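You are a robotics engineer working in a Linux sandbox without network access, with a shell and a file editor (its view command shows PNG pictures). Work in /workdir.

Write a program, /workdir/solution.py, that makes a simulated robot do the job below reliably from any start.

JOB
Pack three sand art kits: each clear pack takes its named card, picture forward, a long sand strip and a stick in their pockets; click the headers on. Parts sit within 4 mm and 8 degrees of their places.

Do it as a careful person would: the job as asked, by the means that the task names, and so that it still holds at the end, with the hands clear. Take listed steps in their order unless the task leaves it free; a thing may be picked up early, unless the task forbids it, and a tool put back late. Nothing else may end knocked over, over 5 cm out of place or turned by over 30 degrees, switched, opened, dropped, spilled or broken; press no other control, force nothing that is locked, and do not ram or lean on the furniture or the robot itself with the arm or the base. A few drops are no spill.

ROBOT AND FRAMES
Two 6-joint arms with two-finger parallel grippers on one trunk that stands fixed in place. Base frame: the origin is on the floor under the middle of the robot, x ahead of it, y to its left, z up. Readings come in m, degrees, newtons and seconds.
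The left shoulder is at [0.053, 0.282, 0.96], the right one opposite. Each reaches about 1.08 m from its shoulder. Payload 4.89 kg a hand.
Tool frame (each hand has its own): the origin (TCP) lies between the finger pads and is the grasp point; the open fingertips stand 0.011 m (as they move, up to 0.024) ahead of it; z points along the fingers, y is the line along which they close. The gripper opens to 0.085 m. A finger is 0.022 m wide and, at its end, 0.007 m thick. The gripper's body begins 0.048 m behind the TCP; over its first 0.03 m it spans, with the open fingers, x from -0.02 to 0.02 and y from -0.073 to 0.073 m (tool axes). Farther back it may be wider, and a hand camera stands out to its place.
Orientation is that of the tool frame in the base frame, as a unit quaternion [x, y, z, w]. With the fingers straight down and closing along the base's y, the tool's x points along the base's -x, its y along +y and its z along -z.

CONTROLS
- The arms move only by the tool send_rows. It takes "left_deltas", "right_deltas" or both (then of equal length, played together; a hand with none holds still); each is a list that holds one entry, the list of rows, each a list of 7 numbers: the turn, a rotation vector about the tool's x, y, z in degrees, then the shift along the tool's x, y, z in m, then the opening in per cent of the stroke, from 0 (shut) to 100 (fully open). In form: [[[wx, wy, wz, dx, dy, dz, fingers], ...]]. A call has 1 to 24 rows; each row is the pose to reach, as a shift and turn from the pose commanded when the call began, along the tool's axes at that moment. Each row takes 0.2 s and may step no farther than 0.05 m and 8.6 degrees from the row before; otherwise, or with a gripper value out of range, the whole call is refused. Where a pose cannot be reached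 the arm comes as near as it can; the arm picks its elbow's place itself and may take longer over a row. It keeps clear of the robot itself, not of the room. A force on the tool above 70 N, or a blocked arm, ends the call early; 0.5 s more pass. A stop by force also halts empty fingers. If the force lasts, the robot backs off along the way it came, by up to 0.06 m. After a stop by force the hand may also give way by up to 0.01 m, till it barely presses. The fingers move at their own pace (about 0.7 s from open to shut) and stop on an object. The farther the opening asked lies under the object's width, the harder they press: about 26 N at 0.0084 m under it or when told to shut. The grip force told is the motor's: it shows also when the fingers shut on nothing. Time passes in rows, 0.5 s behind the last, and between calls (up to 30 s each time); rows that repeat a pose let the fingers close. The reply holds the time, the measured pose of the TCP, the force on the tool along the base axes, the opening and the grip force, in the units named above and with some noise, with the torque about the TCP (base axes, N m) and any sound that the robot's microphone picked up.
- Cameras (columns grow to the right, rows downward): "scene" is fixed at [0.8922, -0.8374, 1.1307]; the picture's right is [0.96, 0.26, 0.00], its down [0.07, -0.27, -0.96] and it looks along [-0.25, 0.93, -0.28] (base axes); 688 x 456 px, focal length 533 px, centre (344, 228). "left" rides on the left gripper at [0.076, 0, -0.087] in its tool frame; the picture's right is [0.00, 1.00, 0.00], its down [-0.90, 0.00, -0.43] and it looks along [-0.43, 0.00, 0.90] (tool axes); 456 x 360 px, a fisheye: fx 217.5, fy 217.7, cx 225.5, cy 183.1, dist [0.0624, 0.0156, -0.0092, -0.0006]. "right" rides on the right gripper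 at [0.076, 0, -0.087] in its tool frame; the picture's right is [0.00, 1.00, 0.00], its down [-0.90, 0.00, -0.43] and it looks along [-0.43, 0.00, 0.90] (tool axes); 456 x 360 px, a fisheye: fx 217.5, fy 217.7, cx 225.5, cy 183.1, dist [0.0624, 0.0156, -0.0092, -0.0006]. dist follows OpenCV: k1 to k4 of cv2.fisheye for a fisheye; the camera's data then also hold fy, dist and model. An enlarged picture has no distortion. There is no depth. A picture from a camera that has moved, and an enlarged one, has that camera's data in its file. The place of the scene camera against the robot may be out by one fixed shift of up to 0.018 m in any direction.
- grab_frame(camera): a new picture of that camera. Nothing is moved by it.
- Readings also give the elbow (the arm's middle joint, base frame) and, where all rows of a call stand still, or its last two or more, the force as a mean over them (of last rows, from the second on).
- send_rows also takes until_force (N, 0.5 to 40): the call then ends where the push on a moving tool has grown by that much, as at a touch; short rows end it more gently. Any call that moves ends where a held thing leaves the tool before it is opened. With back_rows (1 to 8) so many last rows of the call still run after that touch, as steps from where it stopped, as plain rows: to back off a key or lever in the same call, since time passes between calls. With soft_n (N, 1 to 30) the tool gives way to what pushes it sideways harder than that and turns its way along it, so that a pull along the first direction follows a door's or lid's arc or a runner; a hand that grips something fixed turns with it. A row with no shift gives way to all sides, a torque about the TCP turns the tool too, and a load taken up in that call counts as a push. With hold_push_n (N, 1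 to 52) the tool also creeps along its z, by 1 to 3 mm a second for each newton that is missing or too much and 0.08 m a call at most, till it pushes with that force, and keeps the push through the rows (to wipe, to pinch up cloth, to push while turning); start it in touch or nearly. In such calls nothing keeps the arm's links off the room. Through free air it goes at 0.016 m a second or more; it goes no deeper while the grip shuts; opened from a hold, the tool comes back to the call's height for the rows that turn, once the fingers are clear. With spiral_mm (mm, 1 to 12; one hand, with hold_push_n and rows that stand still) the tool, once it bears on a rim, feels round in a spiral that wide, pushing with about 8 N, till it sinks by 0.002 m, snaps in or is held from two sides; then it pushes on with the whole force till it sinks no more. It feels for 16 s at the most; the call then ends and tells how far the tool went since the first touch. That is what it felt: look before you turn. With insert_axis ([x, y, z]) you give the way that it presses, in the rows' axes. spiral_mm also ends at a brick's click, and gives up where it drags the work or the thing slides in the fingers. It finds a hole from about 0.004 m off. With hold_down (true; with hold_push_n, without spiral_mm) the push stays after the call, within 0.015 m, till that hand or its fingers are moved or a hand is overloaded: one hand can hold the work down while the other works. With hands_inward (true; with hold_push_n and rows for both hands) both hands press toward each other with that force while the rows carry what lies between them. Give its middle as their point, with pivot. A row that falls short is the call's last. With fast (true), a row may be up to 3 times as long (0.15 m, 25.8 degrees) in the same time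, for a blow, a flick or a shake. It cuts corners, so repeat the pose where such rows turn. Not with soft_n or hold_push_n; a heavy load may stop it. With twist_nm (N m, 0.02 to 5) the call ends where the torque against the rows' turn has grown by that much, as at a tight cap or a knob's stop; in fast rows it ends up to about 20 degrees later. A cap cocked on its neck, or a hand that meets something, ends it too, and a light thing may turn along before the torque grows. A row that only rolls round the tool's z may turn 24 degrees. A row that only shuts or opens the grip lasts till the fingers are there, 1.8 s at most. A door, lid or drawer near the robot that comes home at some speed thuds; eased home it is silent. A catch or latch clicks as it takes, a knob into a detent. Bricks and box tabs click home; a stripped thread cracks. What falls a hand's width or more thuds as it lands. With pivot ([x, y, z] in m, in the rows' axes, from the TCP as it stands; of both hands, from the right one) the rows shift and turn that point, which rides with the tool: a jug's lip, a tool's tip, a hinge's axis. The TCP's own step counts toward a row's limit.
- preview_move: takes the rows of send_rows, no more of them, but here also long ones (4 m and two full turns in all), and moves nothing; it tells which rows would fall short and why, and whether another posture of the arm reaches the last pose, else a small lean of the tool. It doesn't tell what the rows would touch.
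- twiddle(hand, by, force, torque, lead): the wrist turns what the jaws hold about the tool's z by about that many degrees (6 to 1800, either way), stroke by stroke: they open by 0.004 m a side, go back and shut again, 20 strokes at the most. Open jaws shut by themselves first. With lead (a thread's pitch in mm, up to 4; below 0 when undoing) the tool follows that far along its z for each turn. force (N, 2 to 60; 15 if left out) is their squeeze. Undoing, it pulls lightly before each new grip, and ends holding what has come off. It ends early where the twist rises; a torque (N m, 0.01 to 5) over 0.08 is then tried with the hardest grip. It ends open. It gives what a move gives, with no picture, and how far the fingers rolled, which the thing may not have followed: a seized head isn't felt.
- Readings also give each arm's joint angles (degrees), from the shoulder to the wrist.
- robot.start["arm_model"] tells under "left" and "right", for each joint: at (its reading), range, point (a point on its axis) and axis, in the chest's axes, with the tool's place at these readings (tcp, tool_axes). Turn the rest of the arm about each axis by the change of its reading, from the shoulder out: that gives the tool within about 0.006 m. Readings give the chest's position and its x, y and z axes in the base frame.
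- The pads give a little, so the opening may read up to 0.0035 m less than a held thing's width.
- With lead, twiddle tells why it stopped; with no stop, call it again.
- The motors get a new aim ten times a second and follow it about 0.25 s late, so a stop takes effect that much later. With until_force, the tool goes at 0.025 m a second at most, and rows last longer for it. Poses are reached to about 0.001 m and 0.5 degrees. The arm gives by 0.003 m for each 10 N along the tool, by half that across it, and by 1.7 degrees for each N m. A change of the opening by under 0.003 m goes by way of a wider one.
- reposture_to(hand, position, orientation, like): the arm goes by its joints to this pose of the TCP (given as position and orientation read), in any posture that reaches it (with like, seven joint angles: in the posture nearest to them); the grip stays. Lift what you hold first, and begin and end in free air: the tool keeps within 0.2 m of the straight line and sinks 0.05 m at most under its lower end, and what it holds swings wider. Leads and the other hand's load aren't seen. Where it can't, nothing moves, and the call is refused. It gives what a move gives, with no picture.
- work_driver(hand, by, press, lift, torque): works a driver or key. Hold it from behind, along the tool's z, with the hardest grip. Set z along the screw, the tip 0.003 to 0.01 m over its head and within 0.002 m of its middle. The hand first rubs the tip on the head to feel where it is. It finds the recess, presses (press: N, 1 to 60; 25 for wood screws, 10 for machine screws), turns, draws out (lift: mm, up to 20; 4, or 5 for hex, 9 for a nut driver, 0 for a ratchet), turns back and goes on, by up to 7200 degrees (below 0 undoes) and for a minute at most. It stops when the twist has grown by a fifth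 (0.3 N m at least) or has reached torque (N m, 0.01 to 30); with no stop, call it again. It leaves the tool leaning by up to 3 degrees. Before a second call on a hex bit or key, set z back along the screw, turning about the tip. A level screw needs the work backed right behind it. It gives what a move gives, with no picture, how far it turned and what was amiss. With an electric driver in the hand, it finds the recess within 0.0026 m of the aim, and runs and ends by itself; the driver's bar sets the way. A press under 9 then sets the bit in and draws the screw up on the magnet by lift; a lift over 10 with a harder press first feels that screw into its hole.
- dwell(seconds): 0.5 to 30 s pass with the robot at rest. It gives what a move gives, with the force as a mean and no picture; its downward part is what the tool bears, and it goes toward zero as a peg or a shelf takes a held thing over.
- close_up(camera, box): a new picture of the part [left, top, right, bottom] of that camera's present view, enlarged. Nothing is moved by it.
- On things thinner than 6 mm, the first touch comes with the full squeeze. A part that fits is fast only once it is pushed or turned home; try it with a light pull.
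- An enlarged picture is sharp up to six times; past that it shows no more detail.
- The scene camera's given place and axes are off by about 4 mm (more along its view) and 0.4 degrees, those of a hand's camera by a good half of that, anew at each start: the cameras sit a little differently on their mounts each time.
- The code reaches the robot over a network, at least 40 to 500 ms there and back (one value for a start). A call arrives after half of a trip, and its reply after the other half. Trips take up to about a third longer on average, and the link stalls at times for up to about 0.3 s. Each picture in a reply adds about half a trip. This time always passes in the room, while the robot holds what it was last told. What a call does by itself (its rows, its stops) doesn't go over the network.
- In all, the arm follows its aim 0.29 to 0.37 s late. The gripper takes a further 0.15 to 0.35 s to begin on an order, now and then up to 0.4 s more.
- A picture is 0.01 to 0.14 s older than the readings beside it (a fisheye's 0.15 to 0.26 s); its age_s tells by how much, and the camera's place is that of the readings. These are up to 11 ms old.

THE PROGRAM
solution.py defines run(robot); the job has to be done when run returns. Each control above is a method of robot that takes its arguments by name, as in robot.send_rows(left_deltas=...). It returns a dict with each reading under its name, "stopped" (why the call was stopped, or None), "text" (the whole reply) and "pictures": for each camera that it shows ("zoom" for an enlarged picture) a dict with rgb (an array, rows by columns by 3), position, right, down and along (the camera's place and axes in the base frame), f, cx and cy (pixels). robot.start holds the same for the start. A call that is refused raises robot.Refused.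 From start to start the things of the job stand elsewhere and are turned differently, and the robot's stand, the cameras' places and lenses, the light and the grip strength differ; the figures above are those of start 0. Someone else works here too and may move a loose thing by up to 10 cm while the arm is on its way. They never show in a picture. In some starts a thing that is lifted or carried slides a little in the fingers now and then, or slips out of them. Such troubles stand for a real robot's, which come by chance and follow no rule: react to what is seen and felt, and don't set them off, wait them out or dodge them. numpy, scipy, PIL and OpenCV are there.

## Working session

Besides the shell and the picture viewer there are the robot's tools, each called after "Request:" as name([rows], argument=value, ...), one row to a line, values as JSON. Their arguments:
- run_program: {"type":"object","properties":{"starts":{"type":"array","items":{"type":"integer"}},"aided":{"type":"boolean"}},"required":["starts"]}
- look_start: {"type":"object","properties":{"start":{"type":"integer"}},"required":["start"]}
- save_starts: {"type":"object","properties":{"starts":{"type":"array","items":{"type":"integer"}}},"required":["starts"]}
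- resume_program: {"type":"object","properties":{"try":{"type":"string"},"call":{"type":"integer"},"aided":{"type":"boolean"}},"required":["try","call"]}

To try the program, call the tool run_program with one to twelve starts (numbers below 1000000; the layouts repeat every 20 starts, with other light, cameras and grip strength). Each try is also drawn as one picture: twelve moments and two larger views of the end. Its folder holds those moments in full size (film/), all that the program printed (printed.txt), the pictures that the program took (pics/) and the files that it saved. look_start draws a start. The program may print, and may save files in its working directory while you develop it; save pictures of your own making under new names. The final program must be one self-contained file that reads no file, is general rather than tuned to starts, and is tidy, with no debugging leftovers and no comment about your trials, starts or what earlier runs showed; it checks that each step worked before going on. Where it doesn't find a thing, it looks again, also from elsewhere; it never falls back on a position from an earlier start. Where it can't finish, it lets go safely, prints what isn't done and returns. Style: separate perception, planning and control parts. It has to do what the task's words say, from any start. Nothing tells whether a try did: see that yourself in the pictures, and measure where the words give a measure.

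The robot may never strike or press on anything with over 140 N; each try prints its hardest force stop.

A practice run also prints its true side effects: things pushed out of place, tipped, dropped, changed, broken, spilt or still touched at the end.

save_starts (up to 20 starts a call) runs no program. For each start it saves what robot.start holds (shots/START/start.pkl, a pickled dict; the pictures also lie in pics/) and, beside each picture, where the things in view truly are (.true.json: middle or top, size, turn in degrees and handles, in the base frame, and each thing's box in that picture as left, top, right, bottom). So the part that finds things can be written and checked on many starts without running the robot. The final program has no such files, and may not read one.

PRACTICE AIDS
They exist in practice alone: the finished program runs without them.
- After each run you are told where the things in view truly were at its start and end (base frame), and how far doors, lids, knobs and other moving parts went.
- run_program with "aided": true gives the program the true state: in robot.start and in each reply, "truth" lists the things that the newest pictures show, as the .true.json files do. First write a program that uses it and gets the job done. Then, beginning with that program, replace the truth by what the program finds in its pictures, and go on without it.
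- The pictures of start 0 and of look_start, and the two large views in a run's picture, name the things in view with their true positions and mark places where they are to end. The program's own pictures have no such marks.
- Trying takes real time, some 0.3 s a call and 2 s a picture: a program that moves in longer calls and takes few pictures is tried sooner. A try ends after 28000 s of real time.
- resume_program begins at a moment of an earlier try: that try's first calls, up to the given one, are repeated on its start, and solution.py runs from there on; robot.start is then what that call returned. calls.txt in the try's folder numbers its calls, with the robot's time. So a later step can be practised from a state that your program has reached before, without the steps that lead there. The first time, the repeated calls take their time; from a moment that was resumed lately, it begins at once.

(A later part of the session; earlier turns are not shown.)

```bash
cd /workdir; ls dev dev/src; wc -l dev/src/*; ls runs | tail -12; grep -n "!" runs/028_start30{1,8}/said.txt | head -40
```

```text
dev:
base.py
base2.py
build.sh
cal0.py
cal_start0.pkl
collect_a.py
core.py
drops.py
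drops_v1.py
ds.py
dslide.py
exp1.py
exp2.py
exp3.py
exp4.py
feas.py
kin.py
lab.py
m.png
m10.png
m6.png
m7.png
mkposes.py
mont.py
only_first.py
ov.py
poses_card,header.pkl
poses_strip,stick.pkl
rect.py
rep.sh
rep2.sh
rep3.sh
sc0.png
sc12.png
sc18.png
sc6.png
showlog.py
spy.py
src
src_v1
src_v2
steps.py
t1.py
tf.py
tp.py
wrap.py

dev/src:
0_geometry.py
1_perception.py
2_planning.py
3_control.py
  253 dev/src/0_geometry.py
  418 dev/src/1_perception.py
  371 dev/src/2_planning.py
  662 dev/src/3_control.py
 1704 total
027_start277
027_start279
027_start280
027_start281
028_start300
028_start301
028_start303
028_start304
028_start307
028_start308
028_start312
028_start315
runs/028_start301/said.txt:8:64     ! left [ 712.7  421.9 1037.7] 10.7 heard: thud
runs/028_start301/said.txt:24:151     ! left [561.6 326.9 963.8] 85.2 left hand out of reach, approached as far as the arm can: row 3 (row 3: the arm would meet the other arm; short by 0.006 m and 2.0
runs/028_start301/said.txt:29:154     ! right [588.5 212.2 917. ] 85.2 right hand out of reach, approached as far as the arm can: row 1 (row 1: the arm would meet the other arm; short by 0.027 m and 0.
runs/028_start301/said.txt:58:299     ! left [ 792.9  292.  1041. ] 10.9 heard: thud
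runs/028_start301/said.txt:84:616     ! right [590.9 -13.6 956.7] 85.6 right hand out of reach, approached as far as the arm can: row 10 (row 10: the arm would meet the other arm; short by 0.009 m and 
runs/028_start301/said.txt:86:619     ! right [594.  -61.7 980.6] 85.6 stops so far: 1, the hardest at 73 N | stopped in row 8 (left hand): the force on the tool passed its limit at 73 N (the readings 
runs/028_start301/said.txt:89:625     ! right [ 782.9 -157.1 1095.6] 85.6 stops so far: 1, the hardest at 73 N
runs/028_start301/said.txt:92:630     ! left [ 568.6  333.6 1135.1] 85.0 stops so far: 1, the hardest at 73 N
runs/028_start301/said.txt:94:633     ! right [ 590.7 -401.5 1115.3] 85.6 stops so far: 1, the hardest at 73 N
runs/028_start301/said.txt:95:636     ! left [ 638.5  116.2 1063.6] 85.0 stops so far: 1, the hardest at 73 N
runs/028_start301/said.txt:97:639     ! right [ 599.7 -228.1 1142.8] 85.6 stops so far: 1, the hardest at 73 N
runs/028_start301/said.txt:98:643     ! right [594.8 -17.7 902. ] 85.6 stops so far: 1, the hardest at 73 N
runs/028_start301/said.txt:99:649     ! right [ 586.7 -165.6  905.6] 85.6 stops so far: 1, the hardest at 73 N
runs/028_start301/said.txt:102:653     ! left [ 592.5  400.9 1115.3] 85.0 stops so far: 1, the hardest at 73 N
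runs/028_start301/said.txt:104:658     ! right [650.3 -98.4 988.3] 28.3 stops so far: 1, the hardest at 73 N
runs/028_start301/said.txt:105:660     ! right [652.5 -98.4 873.2] 28.3 stops so far: 1, the hardest at 73 N
runs/028_start301/said.txt:106:663     ! right [650.1 -99.1 837.5] 28.3 stops so far: 1, the hardest at 73 N
runs/028_start301/said.txt:107:665     ! right [650.4 -99.1 837.6] 5.5 stops so far: 1, the hardest at 73 N
runs/028_start301/said.txt:110:667     ! right [650.2 -99.4 884.3] 5.5 stops so far: 1, the hardest at 73 N
runs/028_start301/said.txt:111:669     ! right [651.6 -98.2 991.3] 5.5 stops so far: 1, the hardest at 73 N
runs/028_start301/said.txt:112:671     ! right [767.9 -65.  986.8] 5.5 stops so far: 1, the hardest at 73 N
runs/028_start301/said.txt:114:674     ! right [768.6 228.2 988.2] 16.0 heard: thud | stops so far: 1, the hardest at 73 N
runs/028_start301/said.txt:115:676     ! right [768.2 228.2 988. ] 0.1 stops so far: 1, the hardest at 73 N
runs/028_start301/said.txt:118:678     ! right [768.2 228.2 988.1] 0.1 stops so far: 1, the hardest at 73 N
runs/028_start301/said.txt:119:679     ! right [768.2 228.2 988.1] 0.1 stops so far: 1, the hardest at 73 N
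runs/028_start301/said.txt:120:680     ! right [768.2 228.2 988.1] 0.1 stops so far: 1, the hardest at 73 N
runs/028_start301/said.txt:123:685     ! right [ 599.1 -229.8 1142.7] 85.0 stops so far: 1, the hardest at 73 N
runs/028_start301/said.txt:125:693     ! right [ 590.5 -400.8 1118.2] 85.0 stops so far: 1, the hardest at 73 N
runs/028_start301/said.txt:126:698     ! left [870.5 228.3 949.7] 85.0 stops so far: 1, the hardest at 73 N
runs/028_start301/said.txt:127:703     ! left [739.2 227.1 948.7] 85.0 stops so far: 1, the hardest at 73 N
runs/028_start301/said.txt:128:709     ! left [796.9 112.6 991.2] 85.0 stops so far: 1, the hardest at 73 N
runs/028_start301/said.txt:130:713     ! left [ 591.8  400.1 1116.6] 85.0 stops so far: 1, the hardest at 73 N
runs/028_start301/said.txt:131:718     ! right [802.5 -26.7 987.5] 85.0 stops so far: 1, the hardest at 73 N
runs/028_start301/said.txt:132:723     ! right [683.1 -78.9 950.5] 85.0 stops so far: 1, the hardest at 73 N
runs/028_start301/said.txt:133:728     ! right [ 781.3 -161.6  949.6] 85.0 stops so far: 1, the hardest at 73 N
runs/028_start301/said.txt:135:737     ! right [752.6   4.2 984.9] 85.0 stops so far: 1, the hardest at 73 N
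runs/028_start301/said.txt:136:739     ! right [747.8  30.4 987.9] 85.0 stops so far: 1, the hardest at 73 N
runs/028_start301/said.txt:137:744     ! right [ 760.9  -97.6 1027.4] 85.0 stops so far: 1, the hardest at 73 N
runs/028_start301/said.txt:138:751     ! right [ 835.7 -209.9  987.9] 85.0 stops so far: 1, the hardest at 73 N
runs/028_start301/said.txt:139:752     ! right [ 835.6 -209.8  987.9] 85.0 stops so far: 1, the hardest at 73 N
```

```bash
cd /workdir; cat dev/src/3_control.py
```

```text
# ======================================================================================
# Control
# ======================================================================================


class Stuck(Exception):
    """A step cannot be finished."""


class Dropped(Exception):
    """The part is no longer between the fingers."""

    def __init__(self, where):
        self.where = where      # about where it left them


class Arm:
    """One arm with its gripper and its camera."""

    ROW_SHIFT, ROW_TURN, ROWS = 40.0, 7.0, 22

    def __init__(self, robot, side):
        self.robot, self.side = robot, side
        self.sign = 1 if side == 'left' else -1
        self.opening = STROKE
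        self.mount, self.balance = MOUNT, np.ones(3)
        self.snapped = False
        self.read(robot.start)

    def read(self, reply):
        turn = Rotation.from_quat(reply[self.side + '_orientation']).as_matrix()
        self.pose = Pose(np.array(reply[self.side + '_position']) * 1000, turn)
        self.width = reply[self.side + '_gripper_width'] * 1000
        self.force = np.array(reply[self.side + '_wrist_force'])
        self.stopped = reply['stopped']
        self.snapped |= 'snap' in reply['text']

    def send(self, steps, openings=None, **options):
        """Play poses that are given in the hand's own frame."""
        rows = [[*map(float, turn_of(step.R)), *map(float, step.p / 1000), 100 * opening / STROKE]
                for step, opening in zip(steps, openings or itertools.repeat(self.opening))]
        self.read(self.robot.send_rows(**{self.side + '_deltas': [rows]}, **options))

    def move(self, *goals, pace=ROW_SHIFT):
        """Go through the goals in straight lines. Tells whether the last one was reached."""
        path = []
        for start, goal in zip((self.pose,) + goals, goals):
            path += route(start, goal, self.sign, pace, self.ROW_TURN) + [goal]
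        while path:
            rows, path = path[:self.ROWS], path[self.ROWS:]
            self.send([self.pose.inv() @ row for row in rows + rows[-1:]])
            if self.stopped or not near(self.pose, rows[-1], 7, 1.4):
                return False
        return True

    def settle(self, goal, tip):
        """Creep up on a pose until a point that rides with the hand is in place.

        The joints move in small jumps, so each further try is content with a little less.
        """
        if not near(self.pose, goal, 4, 1.5) and not self.move(goal, pace=10):
            return
        for tolerance in np.linspace(0.3, 0.8, 7):
            miss = (self.pose @ tip).p - (goal @ tip).p
            if np.all(np.abs(miss) < (tolerance, tolerance, 1.0)) and near(self.pose, goal, 2.5, 0.4):
                return
            self.send([place(*(0.8 * (self.pose.inv() @ goal).coords()))] * 2)
            if self.stopped:
                return

    def press(self, shift, force, pace):
        """Move straight by the shift, but stop at a touch. Tells whether the way was free."""
        count = int(np.clip(np.ceil(np.linalg.norm(shift) / pace), 1, self.ROWS))
        self.send([Pose(self.pose.R.T @ shift * k / count) for k in range(1, count + 1)], until_force=force)
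        return not self.stopped

    def grip(self, opening):
        self.opening = opening
        self.send([Pose()] * 2)

    def scrape_shut(self, opening, push):
        """Close the fingers while their tips bear on what lies under the part."""
        self.send([Pose()] * 10, [self.opening] * 6 + [opening] * 4, hold_push_n=push)
        self.opening = opening

    def wipe(self, shift):
        """Move sideways by the shift while the fingertips bear lightly on what is under them."""
        count = int(np.clip(np.linalg.norm(shift) / 2.5, 4, self.ROWS))
        self.send([Pose(self.pose.R.T @ shift * max(k, 0) / count) for k in range(-1, count + 1)],
                  hold_push_n=4, until_force=15)

    def take(self, pick, beyond=0, slack=3, pace=6):
        """From the hover go in as far as the grasp, or beyond it up to a touch, and grip. Tells whether the part is held."""
        free = self.press(pick.grasp.back(-beyond).p - self.pose.p, force=5, pace=pace)
        if not free and (pick.grasp.inv() @ self.pose.p)[2] < -slack:
            return False
        opening = pick.width - 4 if pick.width > STROKE / 2 else 0      # a card's edges take only a light grip
        if free or not beyond:
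            self.grip(opening)
        else:
            self.scrape_shut(opening, push=12 if pick.width < 4 else 5)
        if self.holds(pick.width):
            return True
        self.grip(pick.opening)
        return False

    def holds(self, width):
        """Whether a thing of that width is between the shut fingers."""
        reading, least, most = self.width, max(0.5 * width, width - 2.8), width + 2.5
        if not least + 0.4 < reading < most:
            reading = np.median([self.wait() for _ in range(3)])
        return least < reading < most

    def wait(self):
        self.read(self.robot.dwell(seconds=0.5))
        return self.width

    def view(self, picture):
        axes = np.c_[picture['right'], picture['down'], picture['along']]
        tool = Pose(self.pose.p, Rotation.from_matrix(axes @ MOUNT.R.T).as_matrix())
        return View(picture, tool, self.mount, self.balance)

    def look(self):
        return self.view(self.robot.grab_frame(camera=self.side)['pictures'][self.side])

    def look_at(self, points):
        """An enlarged picture that takes in the points."""
        lens = View(self.robot.start['pictures'][self.side], self.pose, self.mount, self.balance)
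        return self.view(self.robot.close_up(camera=self.side, box=lens.square_around(points))['pictures']['zoom'])


class Packer:
    """The job, step by step. One hand carries a part while the other watches the pack from the front."""

    NUDGES = ((0, 0), (0, 0), (-1, 0), (1, 0), (0, 1.2), (0, -1.2), (-2, 0), (1.6, 0))

    def __init__(self, robot):
        self.left, self.right = Arm(robot, 'left'), Arm(robot, 'right')
        self.stand = self.pack = self.names = None
        self.waiting = {kind: {} for kind in KINDS}     # the parts last seen standing: {name or number: pose}
        self.block = None       # the block that holds strips and sticks
        self.rails = []         # the rails of the card rack
        self.done = set()       # (kind, index of the pack)
        self.load = {}          # arm -> the pick of the part that it holds
        self.lost_at = {}       # kind -> about where such a part last went astray
        self.vain = dict.fromkeys(KINDS, 0)     # searches that found nothing
        self.pinched = []       # where pinches have been tried

    # ---------------------------------------------------------------------- getting about

    def travel(self, arm, goal):
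        """Go to a pose by a way that passes over everything on the counter."""
        if near(arm.pose, goal, 4, 1):
            return True
        height = self.stand.p[2] + 185 if self.stand else 0
        corners = [pose.raised(height - pose.p[2]) for pose in (arm.pose, goal) if pose.p[2] < height - 10]
        return arm.move(*corners, goal)

    def park(self, arm):
        arm.opening = STROKE
        self.travel(arm, parking(arm.sign))

    def other(self, arm):
        return self.left if arm is self.right else self.right

    def carrier(self, kind):
        return self.left if kind is CARD else self.right

    def missing(self, kind):
        """The packs that are ready for a part of this kind; a header goes only on a pack that is full."""
        first = KINDS[:-1] if kind is HEADER else ()
        return [i for i in range(3) if (kind, i) not in self.done and all((other, i) in self.done for other in first)]

    # ---------------------------------------------------------------------- looking

    def find_stand(self):
        """Find the stand, read its labels and check both cameras against their own fingers."""
        arms = self.left, self.right
        for turn in range(len(overviews(1))):
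            views = []
            for arm in arms:
                self.travel(arm, overviews(arm.sign)[turn])
                if turn == 0:
                    arm.balance = white_balance(arm.look())
                views.append(arm.look())
                self.park(arm)
            for rough in spot_stand(views)[:2]:
                sights = [self.inspect_stand(arm, rough) for arm in arms]
                if all(sights) and sights[0][1] == sights[1][1]:
                    self.stand = place(*np.mean([stand.coords() for stand, _ in sights], axis=0))
                    self.pack, self.names = self.stand @ PACK_IN_STAND, sights[0][1]
                    return
        raise Stuck('the stand with its three labels was not found')

    def inspect_stand(self, arm, rough):
        sight = None
        tools = [viewpoint(rough @ (-20, 0, 0), 340, elevation, rough.coords()[5]) for elevation in (55, 68, 42)]
        for tool in (tool for tool in tools if within_reach(tool, arm.sign)):
            self.travel(arm, tool)
            mount = camera_mount(arm.look_at(arm.pose @ lattice((-14, 14), (-56, 56), (-28, 14))), arm.width)
            arm.mount = mount or arm.mount
            view = arm.look_at(rough @ lattice((-35, 0), (-150, 150), (-25, 0)))
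            stand = measure_stand(view, rough)
            names = stand and name_prints([label_ink(view, stand, y) for y in PACK_OFFSETS], LABEL_PRINTS)
            sight = (stand, names) if names else sight
            if mount and names:
                break
        self.park(arm)
        return sight

    def survey(self, arm, kind, turn):
        """Look for the waiting parts of a kind; each turn looks from somewhere else."""
        count = 3 - sum(k is kind for k, _ in self.done)
        arm.opening = STROKE
        if kind is STICK and self.block and turn % 2 == 0:
            return self.inspect_rack(arm, kind, self.block @ (0, -30, 0), turn, count)
        self.travel(arm, overviews(arm.sign)[turn % 4])
        view = arm.look()
        roughs = spot_parts([view], kind, self.stand)
        roughs = [rough for rough in roughs if in_sight(view, rough @ lattice(0, 0, 20), self.fixtures())]
        if kind is HEADER:
            found = []
            for rough in roughs[:count + 2]:
                header = len(found) < count and self.inspect_header(arm, rough)
                if header and all(np.linalg.norm(header.p - other.p) > 15 for other in found):
                    found.append(header)
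            return dict(enumerate(found))
        if not roughs:
            return {}
        group = [rough.p for rough in roughs[:count] if np.linalg.norm(rough.p - roughs[0].p) < 250]
        return self.inspect_rack(arm, kind, np.mean(group, axis=0), turn, count)

    def inspect_header(self, arm, rough):
        view = arm.look_at(rough @ lattice((-35, 35), (-70, 70), (0, 50)))
        return measure_header(view, rough, self.fixtures() + [(arm.pose, corners) for corners in finger_boxes(arm.width)])

    def inspect_rack(self, arm, kind, centre, turn, count):
        """Measure the cards, strips or sticks that stand about the centre from two sides."""
        distance, elevation, azimuths, half = (330, 28, (15, 45), 135) if kind is CARD else (280, 25, (-35, 30), 100)
        target = centre + (0, 0, 0.6 * kind.height)
        views = []
        for azimuth in azimuths:
            self.travel(arm, viewpoint(target, distance, elevation + 4 * (turn % 4), azimuth + self.stand.coords()[5]))
            views.append(arm.look_at(target + lattice((-0.6 * half, 0.6 * half), (-0.8 * half, 0.8 * half), (-40, 40))))
        roughs = spot_parts(views, kind, self.stand, centre[:2], (150, 150), 1.5 if kind is STICK else 3)
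        parts = measure_parts(views, kind, roughs)[:count]
        if kind is CARD:
            names = name_prints([unit(sum(card_ink(view, card) for view in views)) for card in parts], CARD_PRINTS)
            self.rails = self.rails or [place(*card.p, yaw=card.coords()[5]) for card in parts]
            return dict(zip(names or (), parts))
        if kind is STRIP and parts and count == 3:
            self.block = place(*np.mean([part.coords() for part in parts], axis=0))
        return dict(enumerate(parts))

    def look_for_strays(self, kind, spot, reach, doubt):
        """Look down at a spot from three sides. Gives the views and the parts that are there, but not in a pack."""
        arm = self.left if spot[1] > 0 else self.right
        self.park(self.other(arm))
        arm.opening, half, views = STROKE, reach + 0.45 * kind.height, []
        for tool in vantage_points(spot, arm.sign, self.obstacles(), self.vain[kind]):
            self.travel(arm, tool)
            views.append(arm.look_at(spot + lattice((-half, half), (-half, half), (0, 0.5 * reach))))
        places = [(self.pack, PACKS, 0.5), (self.stand, LABEL_MARGIN, 3)] + [(*thing, 2) for thing in self.headers_on()]
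        roughs = len(views) > 1 and spot_fallen(views, kind, spot, reach, doubt + 0.1 * self.vain[kind], self.stand.p[2] - STAND_HEIGHT)
        return views, [rough for rough in roughs or () if not any(lies_within(kind, rough, *where) for where in places)]

    def search(self, kind):
        """Search the counter for a part that is not where such parts stand. Gives its pose, or None."""
        for spot in search_spots(self.stand, self.lost_at.get(kind, self.stand.p)):
            for glimpse in self.look_for_strays(kind, spot, 85, 0.18)[1][:2]:
                views, roughs = self.look_for_strays(kind, glimpse @ kind.middle, 30, 0)
                part = roughs and measure_fallen(views, kind, roughs[0])
                if part:
                    self.lost_at[kind] = part @ kind.middle
                    return part
        return None

    # ---------------------------------------------------------------------- fetching

    def headers_on(self):
        return [(pocket_pose(self.pack, k, i, k.pocket[2]), b) for k, i in self.done if k is HEADER for b in k.boxes]

    def fixtures(self):
        """The stand, the packs with the headers that are on, the block and the rails, each as pose and box."""
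        things = [(self.stand, STAND), (self.pack, PACKS)] + ([(self.block, BLOCK)] if self.block else [])
        if len(self.rails) == 3:
            things.append((place(*np.mean([rail.coords() for rail in self.rails], axis=0)), BOARD))
        return things + self.headers_on() + [(rail, RAIL) for rail in self.rails]

    def obstacles(self, taken=None):
        """What a hand has to keep clear of, but for the header that it takes."""
        headers = [(pose, b) for pose in self.waiting[HEADER].values() if pose is not taken for b in HEADER.boxes]
        return [(self.stand, COUNTER)] + self.fixtures() + headers

    def headroom(self):
        """How high over the rims a part is carried."""
        return 50 if self.headers_on() else 25

    def goals(self, kind, index):
        return waiting_pose(self.pack, kind, index), pocket_pose(self.pack, kind, index, 0)
< truncated lines 303-356 >
...ef line_up(self, arm, kind, index, held, nudge):
        """Measure pack and part and bring the part's foot just over its pocket. Gives its pose in the hand, or None."""
        self.carry(arm, waiting_pose(self.pack, kind, index) @ held.inv())
        self.travel(self.other(arm), front_viewpoint(self.pack, index))
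        edge = self.pack @ lattice(9, PACK_OFFSETS[index] + arm.sign * np.array((95, -45)), 0)
        above = arm.look_at(np.r_[edge, arm.pose @ held @ lattice((-20, 20), 0, (0, 0.5 * kind.height))])
        pack = measure_pack(above, self.pack)
        if not pack:
            return None
        self.pack = with_lean(pack, self.stand)
        held = self.sight_along(arm, kind, index, held)
        if not held:
            return None
        held = above.tool.inv() @ measure_across(above, kind, above.tool @ held)
        goal = pocket_pose(self.pack, kind, index, 3, *nudge)
        for _ in range(3):
            arm.settle(goal @ held.inv(), held)
            self.check_hold(arm)
            held = self.sight_along(arm, kind, index, held)
            if not held:
                return None
            _, along, height, roll, _, _ = (goal.inv() @ arm.pose @ held).coords()
            if abs(along) < 0.7 and abs(height) < 1.5 and abs(roll) < 0.8:
                break
        return held

    def depth(self, arm, held):
        return -(self.pack.inv() @ arm.pose @ held).p[2]

    def sink(self, arm, held, depth, force, pace):
        """Lower the part along the pack until its foot is that deep or it meets that force. Gives the depth."""
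        arm.press(self.pack.R @ (0, 0, self.depth(arm, held) - depth), force, pace)
        self.check_hold(arm)
        return self.depth(arm, held)

    def enter(self, arm, kind, held):
        """Lower a lined-up part as far as the fingers can take it. Tells whether it went in."""
        if kind is HEADER:
            depth = self.sink(arm, held, 11, force=8, pace=1.5)
            if depth > 3 and not arm.snapped:
                depth = self.sink(arm, held, 16, force=18, pace=1.0)
            return arm.snapped or depth > 8
        fingertips = (held.inv() @ lattice((-11, 11), 0, FINGER_REACH))[:, 2].min()
        return (self.sink(arm, held, 9, force=3, pace=1.5) > 4
                and self.sink(arm, held, fingertips - 4, force=6, pace=4) > fingertips - 12)

    def insert(self, arm, kind, index, held):
        """Put the held part into its pocket, or click the header on. Tells whether that worked."""
        for nudge in self.NUDGES:
            seen = self.line_up(arm, kind, index, held, nudge)
            if seen:
                held = seen
                if self.enter(arm, kind, held):
                    return True
                self.carry(arm, self.risen(arm, self.depth(arm, held) + 10), pace=8)
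        return False

    def risen(self, arm, height):
        return Pose(arm.pose.p + self.pack.R @ (0, 0, height), arm.pose.R)

    def let_go(self, arm):
        arm.grip(min(self.load.pop(arm).width + 12, STROKE))

    def put_back(self, arm):
        """Set the held part down where it came from."""
        pick = self.load[arm]
        self.park(self.other(arm))
        if arm.pose.p[2] > pick.way[0].p[2] + 10:
            self.travel(arm, pick.way[-1])
        for nudge in self.NUDGES:
            arm.move(Pose(pick.way[0].p + (*nudge, 0), pick.grasp.R), pace=15)
            arm.press(pick.grasp.p - pick.way[0].p, force=4, pace=3)
            if arm.pose.p[2] < pick.grasp.p[2] + 12:
                break
        self.let_go(arm)
        arm.move(pick.way[0], pace=15)

    def push_home(self, arm, kind, index):
        """Press a part that stands proud down with the shut fingertips."""
        arm.grip(0)
        above = arm.pose
        home = pushing_pose(self.pack, kind, index, above)
        arm.move(Pose((*home.p[:2], above.p[2]), above.R))
        arm.press(home.p - arm.pose.p - (0, 0, 7 if kind is HEADER else 0), force=20 if kind is HEADER else 4, pace=2.5)
        arm.move(above, pace=15)

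    def make_sure(self, arm, kind, index, let_go=True):
        """See whether a part sits right in a pack and note it; one that stands proud is pushed home."""
        seat, watcher = pocket_pose(self.pack, kind, index, kind.pocket[2]), self.other(arm)
        middle = (0, PACK_OFFSETS[index], 0)
        for elevation in (0, 12):
            self.travel(watcher, front_viewpoint(self.pack, index, elevation=elevation))
            front = watcher.look_at(self.pack @ (lattice(0, (-62, 62), (-105, 45)) + middle))
            above = arm.look_at(self.pack @ (lattice((-15, 15), (-48, 48), 0) + middle)) if kind is CARD else None
            proud = sticks_out(front, kind, seat) and not (kind is HEADER and (arm.snapped or elevation))
            if not proud and is_in_place(front, above, kind, seat):
                self.done.add((kind, index))
                return True
            if not (proud or let_go):
                break
            if elevation == 0:
                self.push_home(arm, kind, index)
        return False

    def deliver(self, arm, kind, index, pick, way):
        """Take a grasped part along the way to its pack and leave it there."""
        self.load[arm], arm.snapped = pick, False
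        try:
            for goal, pace in way:
                self.carry(arm, goal, pace=pace)
            if not self.insert(arm, kind, index, pick.hold.inv()):
                return self.put_back(arm)
        except Dropped as drop:
            self.lost_at[kind] = drop.where
            return self.after_drop(arm, kind, index, pick)
        self.let_go(arm)
        arm.move(self.risen(arm, 50), pace=15)
        if not self.make_sure(arm, kind, index):
            self.waiting[kind] = {}

    # ---------------------------------------------------------------------- recovering

    def after_drop(self, arm, kind, index, pick):
        """A part that slipped out over the packs may have gone into one of them: look."""
        self.waiting[kind] = {}
        foot = self.pack.inv() @ arm.pose @ pick.hold.inv().p
        if abs(foot[0]) < 60 and abs(foot[1]) < 150:
            arm.grip(pick.opening)
            arm.move(self.risen(arm, 50), pace=15)
            for candidate in self.missing(kind):
                if kind is not CARD or candidate == index:
                    self.make_sure(arm, kind, candidate, let_go=False)

    def around_stray(self, kind):
        """What a hand has to keep clear of when it goes for a fallen part."""
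        sticks_stand = self.block and len(self.missing(STICK)) > (kind is STICK)
        return self.obstacles() + ([(self.block, ROW_OF_STICKS)] if sticks_stand else [])

    def slide(self, kind, part):
        """Slide a fallen part to a freer place with the shut fingertips. Tells whether there was a way to try."""
        plans = {arm: plan for arm in (self.left, self.right)
                 if (plan := plan_slide(kind, part, arm.sign, self.stand, self.meeting_place()[2], self.around_stray(kind)))}
        if not plans:
            return False
        arm = max(plans, key=lambda arm: plans[arm][0] + 0.005 * arm.sign * part.p[1])
        _, touch, shift = plans[arm]
        self.park(self.other(arm))
        if self.hover(arm, touch):
            arm.settle(touch.hover, Pose())
            if not arm.press(touch.grasp.back(-12).p - arm.pose.p, force=3, pace=1.5) and near(arm.pose, touch.grasp, 15, 3):
                arm.wipe(shift)
                self.lost_at[kind] = self.lost_at[kind] + shift
            arm.move(arm.pose.back(30), pace=10)
        return True

    def choose_pinch(self, kind, part):
        """The hand and the pinch that suit a fallen part best; a pinch that failed before comes last."""
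        def cost(option):
            arm, pick = option
            repeats = sum(np.linalg.norm(pick.grasp.p - tried) < 8 for tried in self.pinched)
            return pick.cost + 30 * repeats - 0.02 * arm.sign * part.p[1]

        options = [(arm, pick) for arm in (self.left, self.right)
                   for pick in plan_pinches(kind, part, arm.sign, self.meeting_place()[2], self.around_stray(kind))]
        goals = self.goals(kind, self.missing(kind)[0])
        return next(((arm, pick) for arm, pick in sorted(options, key=cost)
                     if plan_handover(kind, self.meeting_place(), pick, arm.sign, goals)), (None, None))

    def meeting_place(self):
        return self.stand @ (35, 0, 240)

    def identify(self, arm, pinch):
        """Hold a pinched card up and read it. Gives its pack and the pinch in its true frame, or None."""
        watcher = self.other(arm)
        for azimuth in (55, 70, 40):
            showing, watching = showing_poses(self.meeting_place(), arm.sign, azimuth)
            self.carry(arm, showing)
            self.travel(watcher, watching)
            card = arm.pose @ pinch.hold.inv()
            reading = read_card([hand.look_at(card @ lattice(0, (-48, 48), (-10, 128))) for hand in (arm, watcher)], card)
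            self.park(watcher)
            if reading and self.names.index(reading[0]) in self.missing(CARD):
                return self.names.index(reading[0]), replace(pinch, hold=reading[1].inv() @ arm.pose)
        return None

    def hand_over(self, giver, kind, index, pinch):
        """Pass a pinched part to the other hand, which takes it by the top. Gives that hand's pick, or None."""
        taker = self.other(giver)
        plan = plan_handover(kind, self.meeting_place(), pinch, giver.sign, self.goals(kind, index))
        if not (plan and self.carry(giver, plan[0])):
            return None
        pick = plan[1].moved(giver.pose @ plan[0].inv())
        taker.opening = pick.opening
        for aside in (0, 5, -5):
            attempt = pick.moved(Pose(aside * pick.grasp.R[:, 1]))
            if taker.move(pick.way[0], attempt.hover) and taker.take(attempt, pace=3):
                self.load[taker] = pick
                self.let_go(giver)
                giver.move(giver.pose.back(90), pace=20)
                self.park(giver)
                return pick
            taker.move(pick.way[0], pace=20)
            self.check_hold(giver)
        return None

    def pinch_up(self, arm, kind, pinch):
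        """Lift a fallen part, pass it on and deliver it; if it cannot be passed on, lay it down again."""
        self.park(self.other(arm))
        self.pinched.append(pinch.grasp.p)
        if self.hover(arm, pinch):
            arm.settle(pinch.hover, Pose())
            if arm.take(pinch, beyond=1 if kind is HEADER else 7, slack=8, pace=1.5):
                self.load[arm] = pinch
        try:
            if arm in self.load:
                self.carry(arm, pinch.way[0], pace=6)
                self.carry(arm, pinch.way[1], pace=25)
                known = self.identify(arm, pinch) if kind is CARD else (self.missing(kind)[0], pinch)
                pick = known and self.hand_over(arm, kind, *known)
                if pick:
                    rest = Pose(pinch.grasp @ (0, 0, FINGER_REACH), self.stand.R) @ pick.hold
                    above = Pose((*rest.p[:2], pick.way[-1].p[2]), rest.R)
                    return self.deliver(self.other(arm), kind, known[0], replace(pick, grasp=rest, way=(above, above)),
                                        [(pick.way[-1], 30)])
                self.put_back(arm)
            arm.move(*pinch.way, pace=20)
        except Dropped as drop:
            self.lost_at[kind] = drop.where
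            self.park(self.other(arm))

    def recover(self, kind):
        """Look for a stray part and try once to pack it. Tells whether there was anything to try."""
        self.park(self.left)
        self.waiting[HEADER] = self.survey(self.right, HEADER, 0) if kind is not HEADER else {}
        part = self.search(kind)
        if not part:
            self.vain[kind] += 1
            return False
        if kind in (STRIP, HEADER) and part.R[2, 2] > 0.75:       # still nearly upright: it may be taken as usual
            self.waiting[kind] = {0: part}
            if self.pack_standing(kind, self.missing(kind)[0]):
                return True
            self.waiting[kind] = {}
        arm, pinch = self.choose_pinch(kind, part)
        tries = sum(np.linalg.norm((tried - part @ kind.middle)[:2]) < 45 for tried in self.pinched)
        if (not pinch or tries % 3 == 2) and self.slide(kind, part):
            self.pinched = []
            return True
        if pinch:
            self.pinch_up(arm, kind, pinch)
        return bool(pinch)

    # ---------------------------------------------------------------------- the job

    def pack_standing(self, kind, index):
        """Try once to bring a waiting part into a pack. Tells whether there was one to try."""
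        arm = self.carrier(kind)
        self.park(self.other(arm))
        key, planned = self.choose(kind, index)
        pick = planned and self.fetch(arm, kind, key, planned)
        if pick:
            way = (*pick.way, *way_behind(self.pack, kind, index, pick.hold, arm.sign, self.headroom()))
            self.deliver(arm, kind, index, pick, zip(way, (10, *[Arm.ROW_SHIFT] * 3)))
        return bool(planned)

    def pack_part(self, kind, index, round_):
        """Bring a standing part into one pack; where it is missed or lost, look for it again."""
        looks = tries = 0
        while (kind, index) not in self.done and tries < 4:
            if self.pack_standing(kind, index):
                looks, tries = 0, tries + 1
            elif looks < 2:
                self.waiting[kind] = self.survey(self.carrier(kind), kind, looks * (round_ + 1))
                looks += 1
            else:
                return

    def work(self):
        """Cards, strips and sticks, then the headers. Later rounds go back to whatever is still missing."""
        self.find_stand()
        for round_ in range(4):
            for kind in KINDS if round_ else KINDS[:-1]:
                for index in self.missing(kind):
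                    self.pack_part(kind, index, round_)
                for _ in range(6):
                    if not (self.missing(kind) and self.vain[kind] < 2 and self.recover(kind)):
                        break

    def finish(self):
        """Put down what is still held, draw the hands back and tell what is not done."""
        for kind, index in itertools.product(KINDS, range(3)):
            if (kind, index) not in self.done:
                print(f'Not done: the {kind.name} of pack {index + 1} from the left.')
        for arm in list(self.load):
            self.put_back(arm)
        self.park(self.right)
        if self.pack:
            self.travel(self.left, front_viewpoint(self.pack, 1, distance=340, elevation=15))


def run(robot):
    packer = Packer(robot)
    try:
        packer.work()
    except (Stuck, robot.Refused) as trouble:
        print(f'Stopped: {trouble}')
    packer.finish()
```

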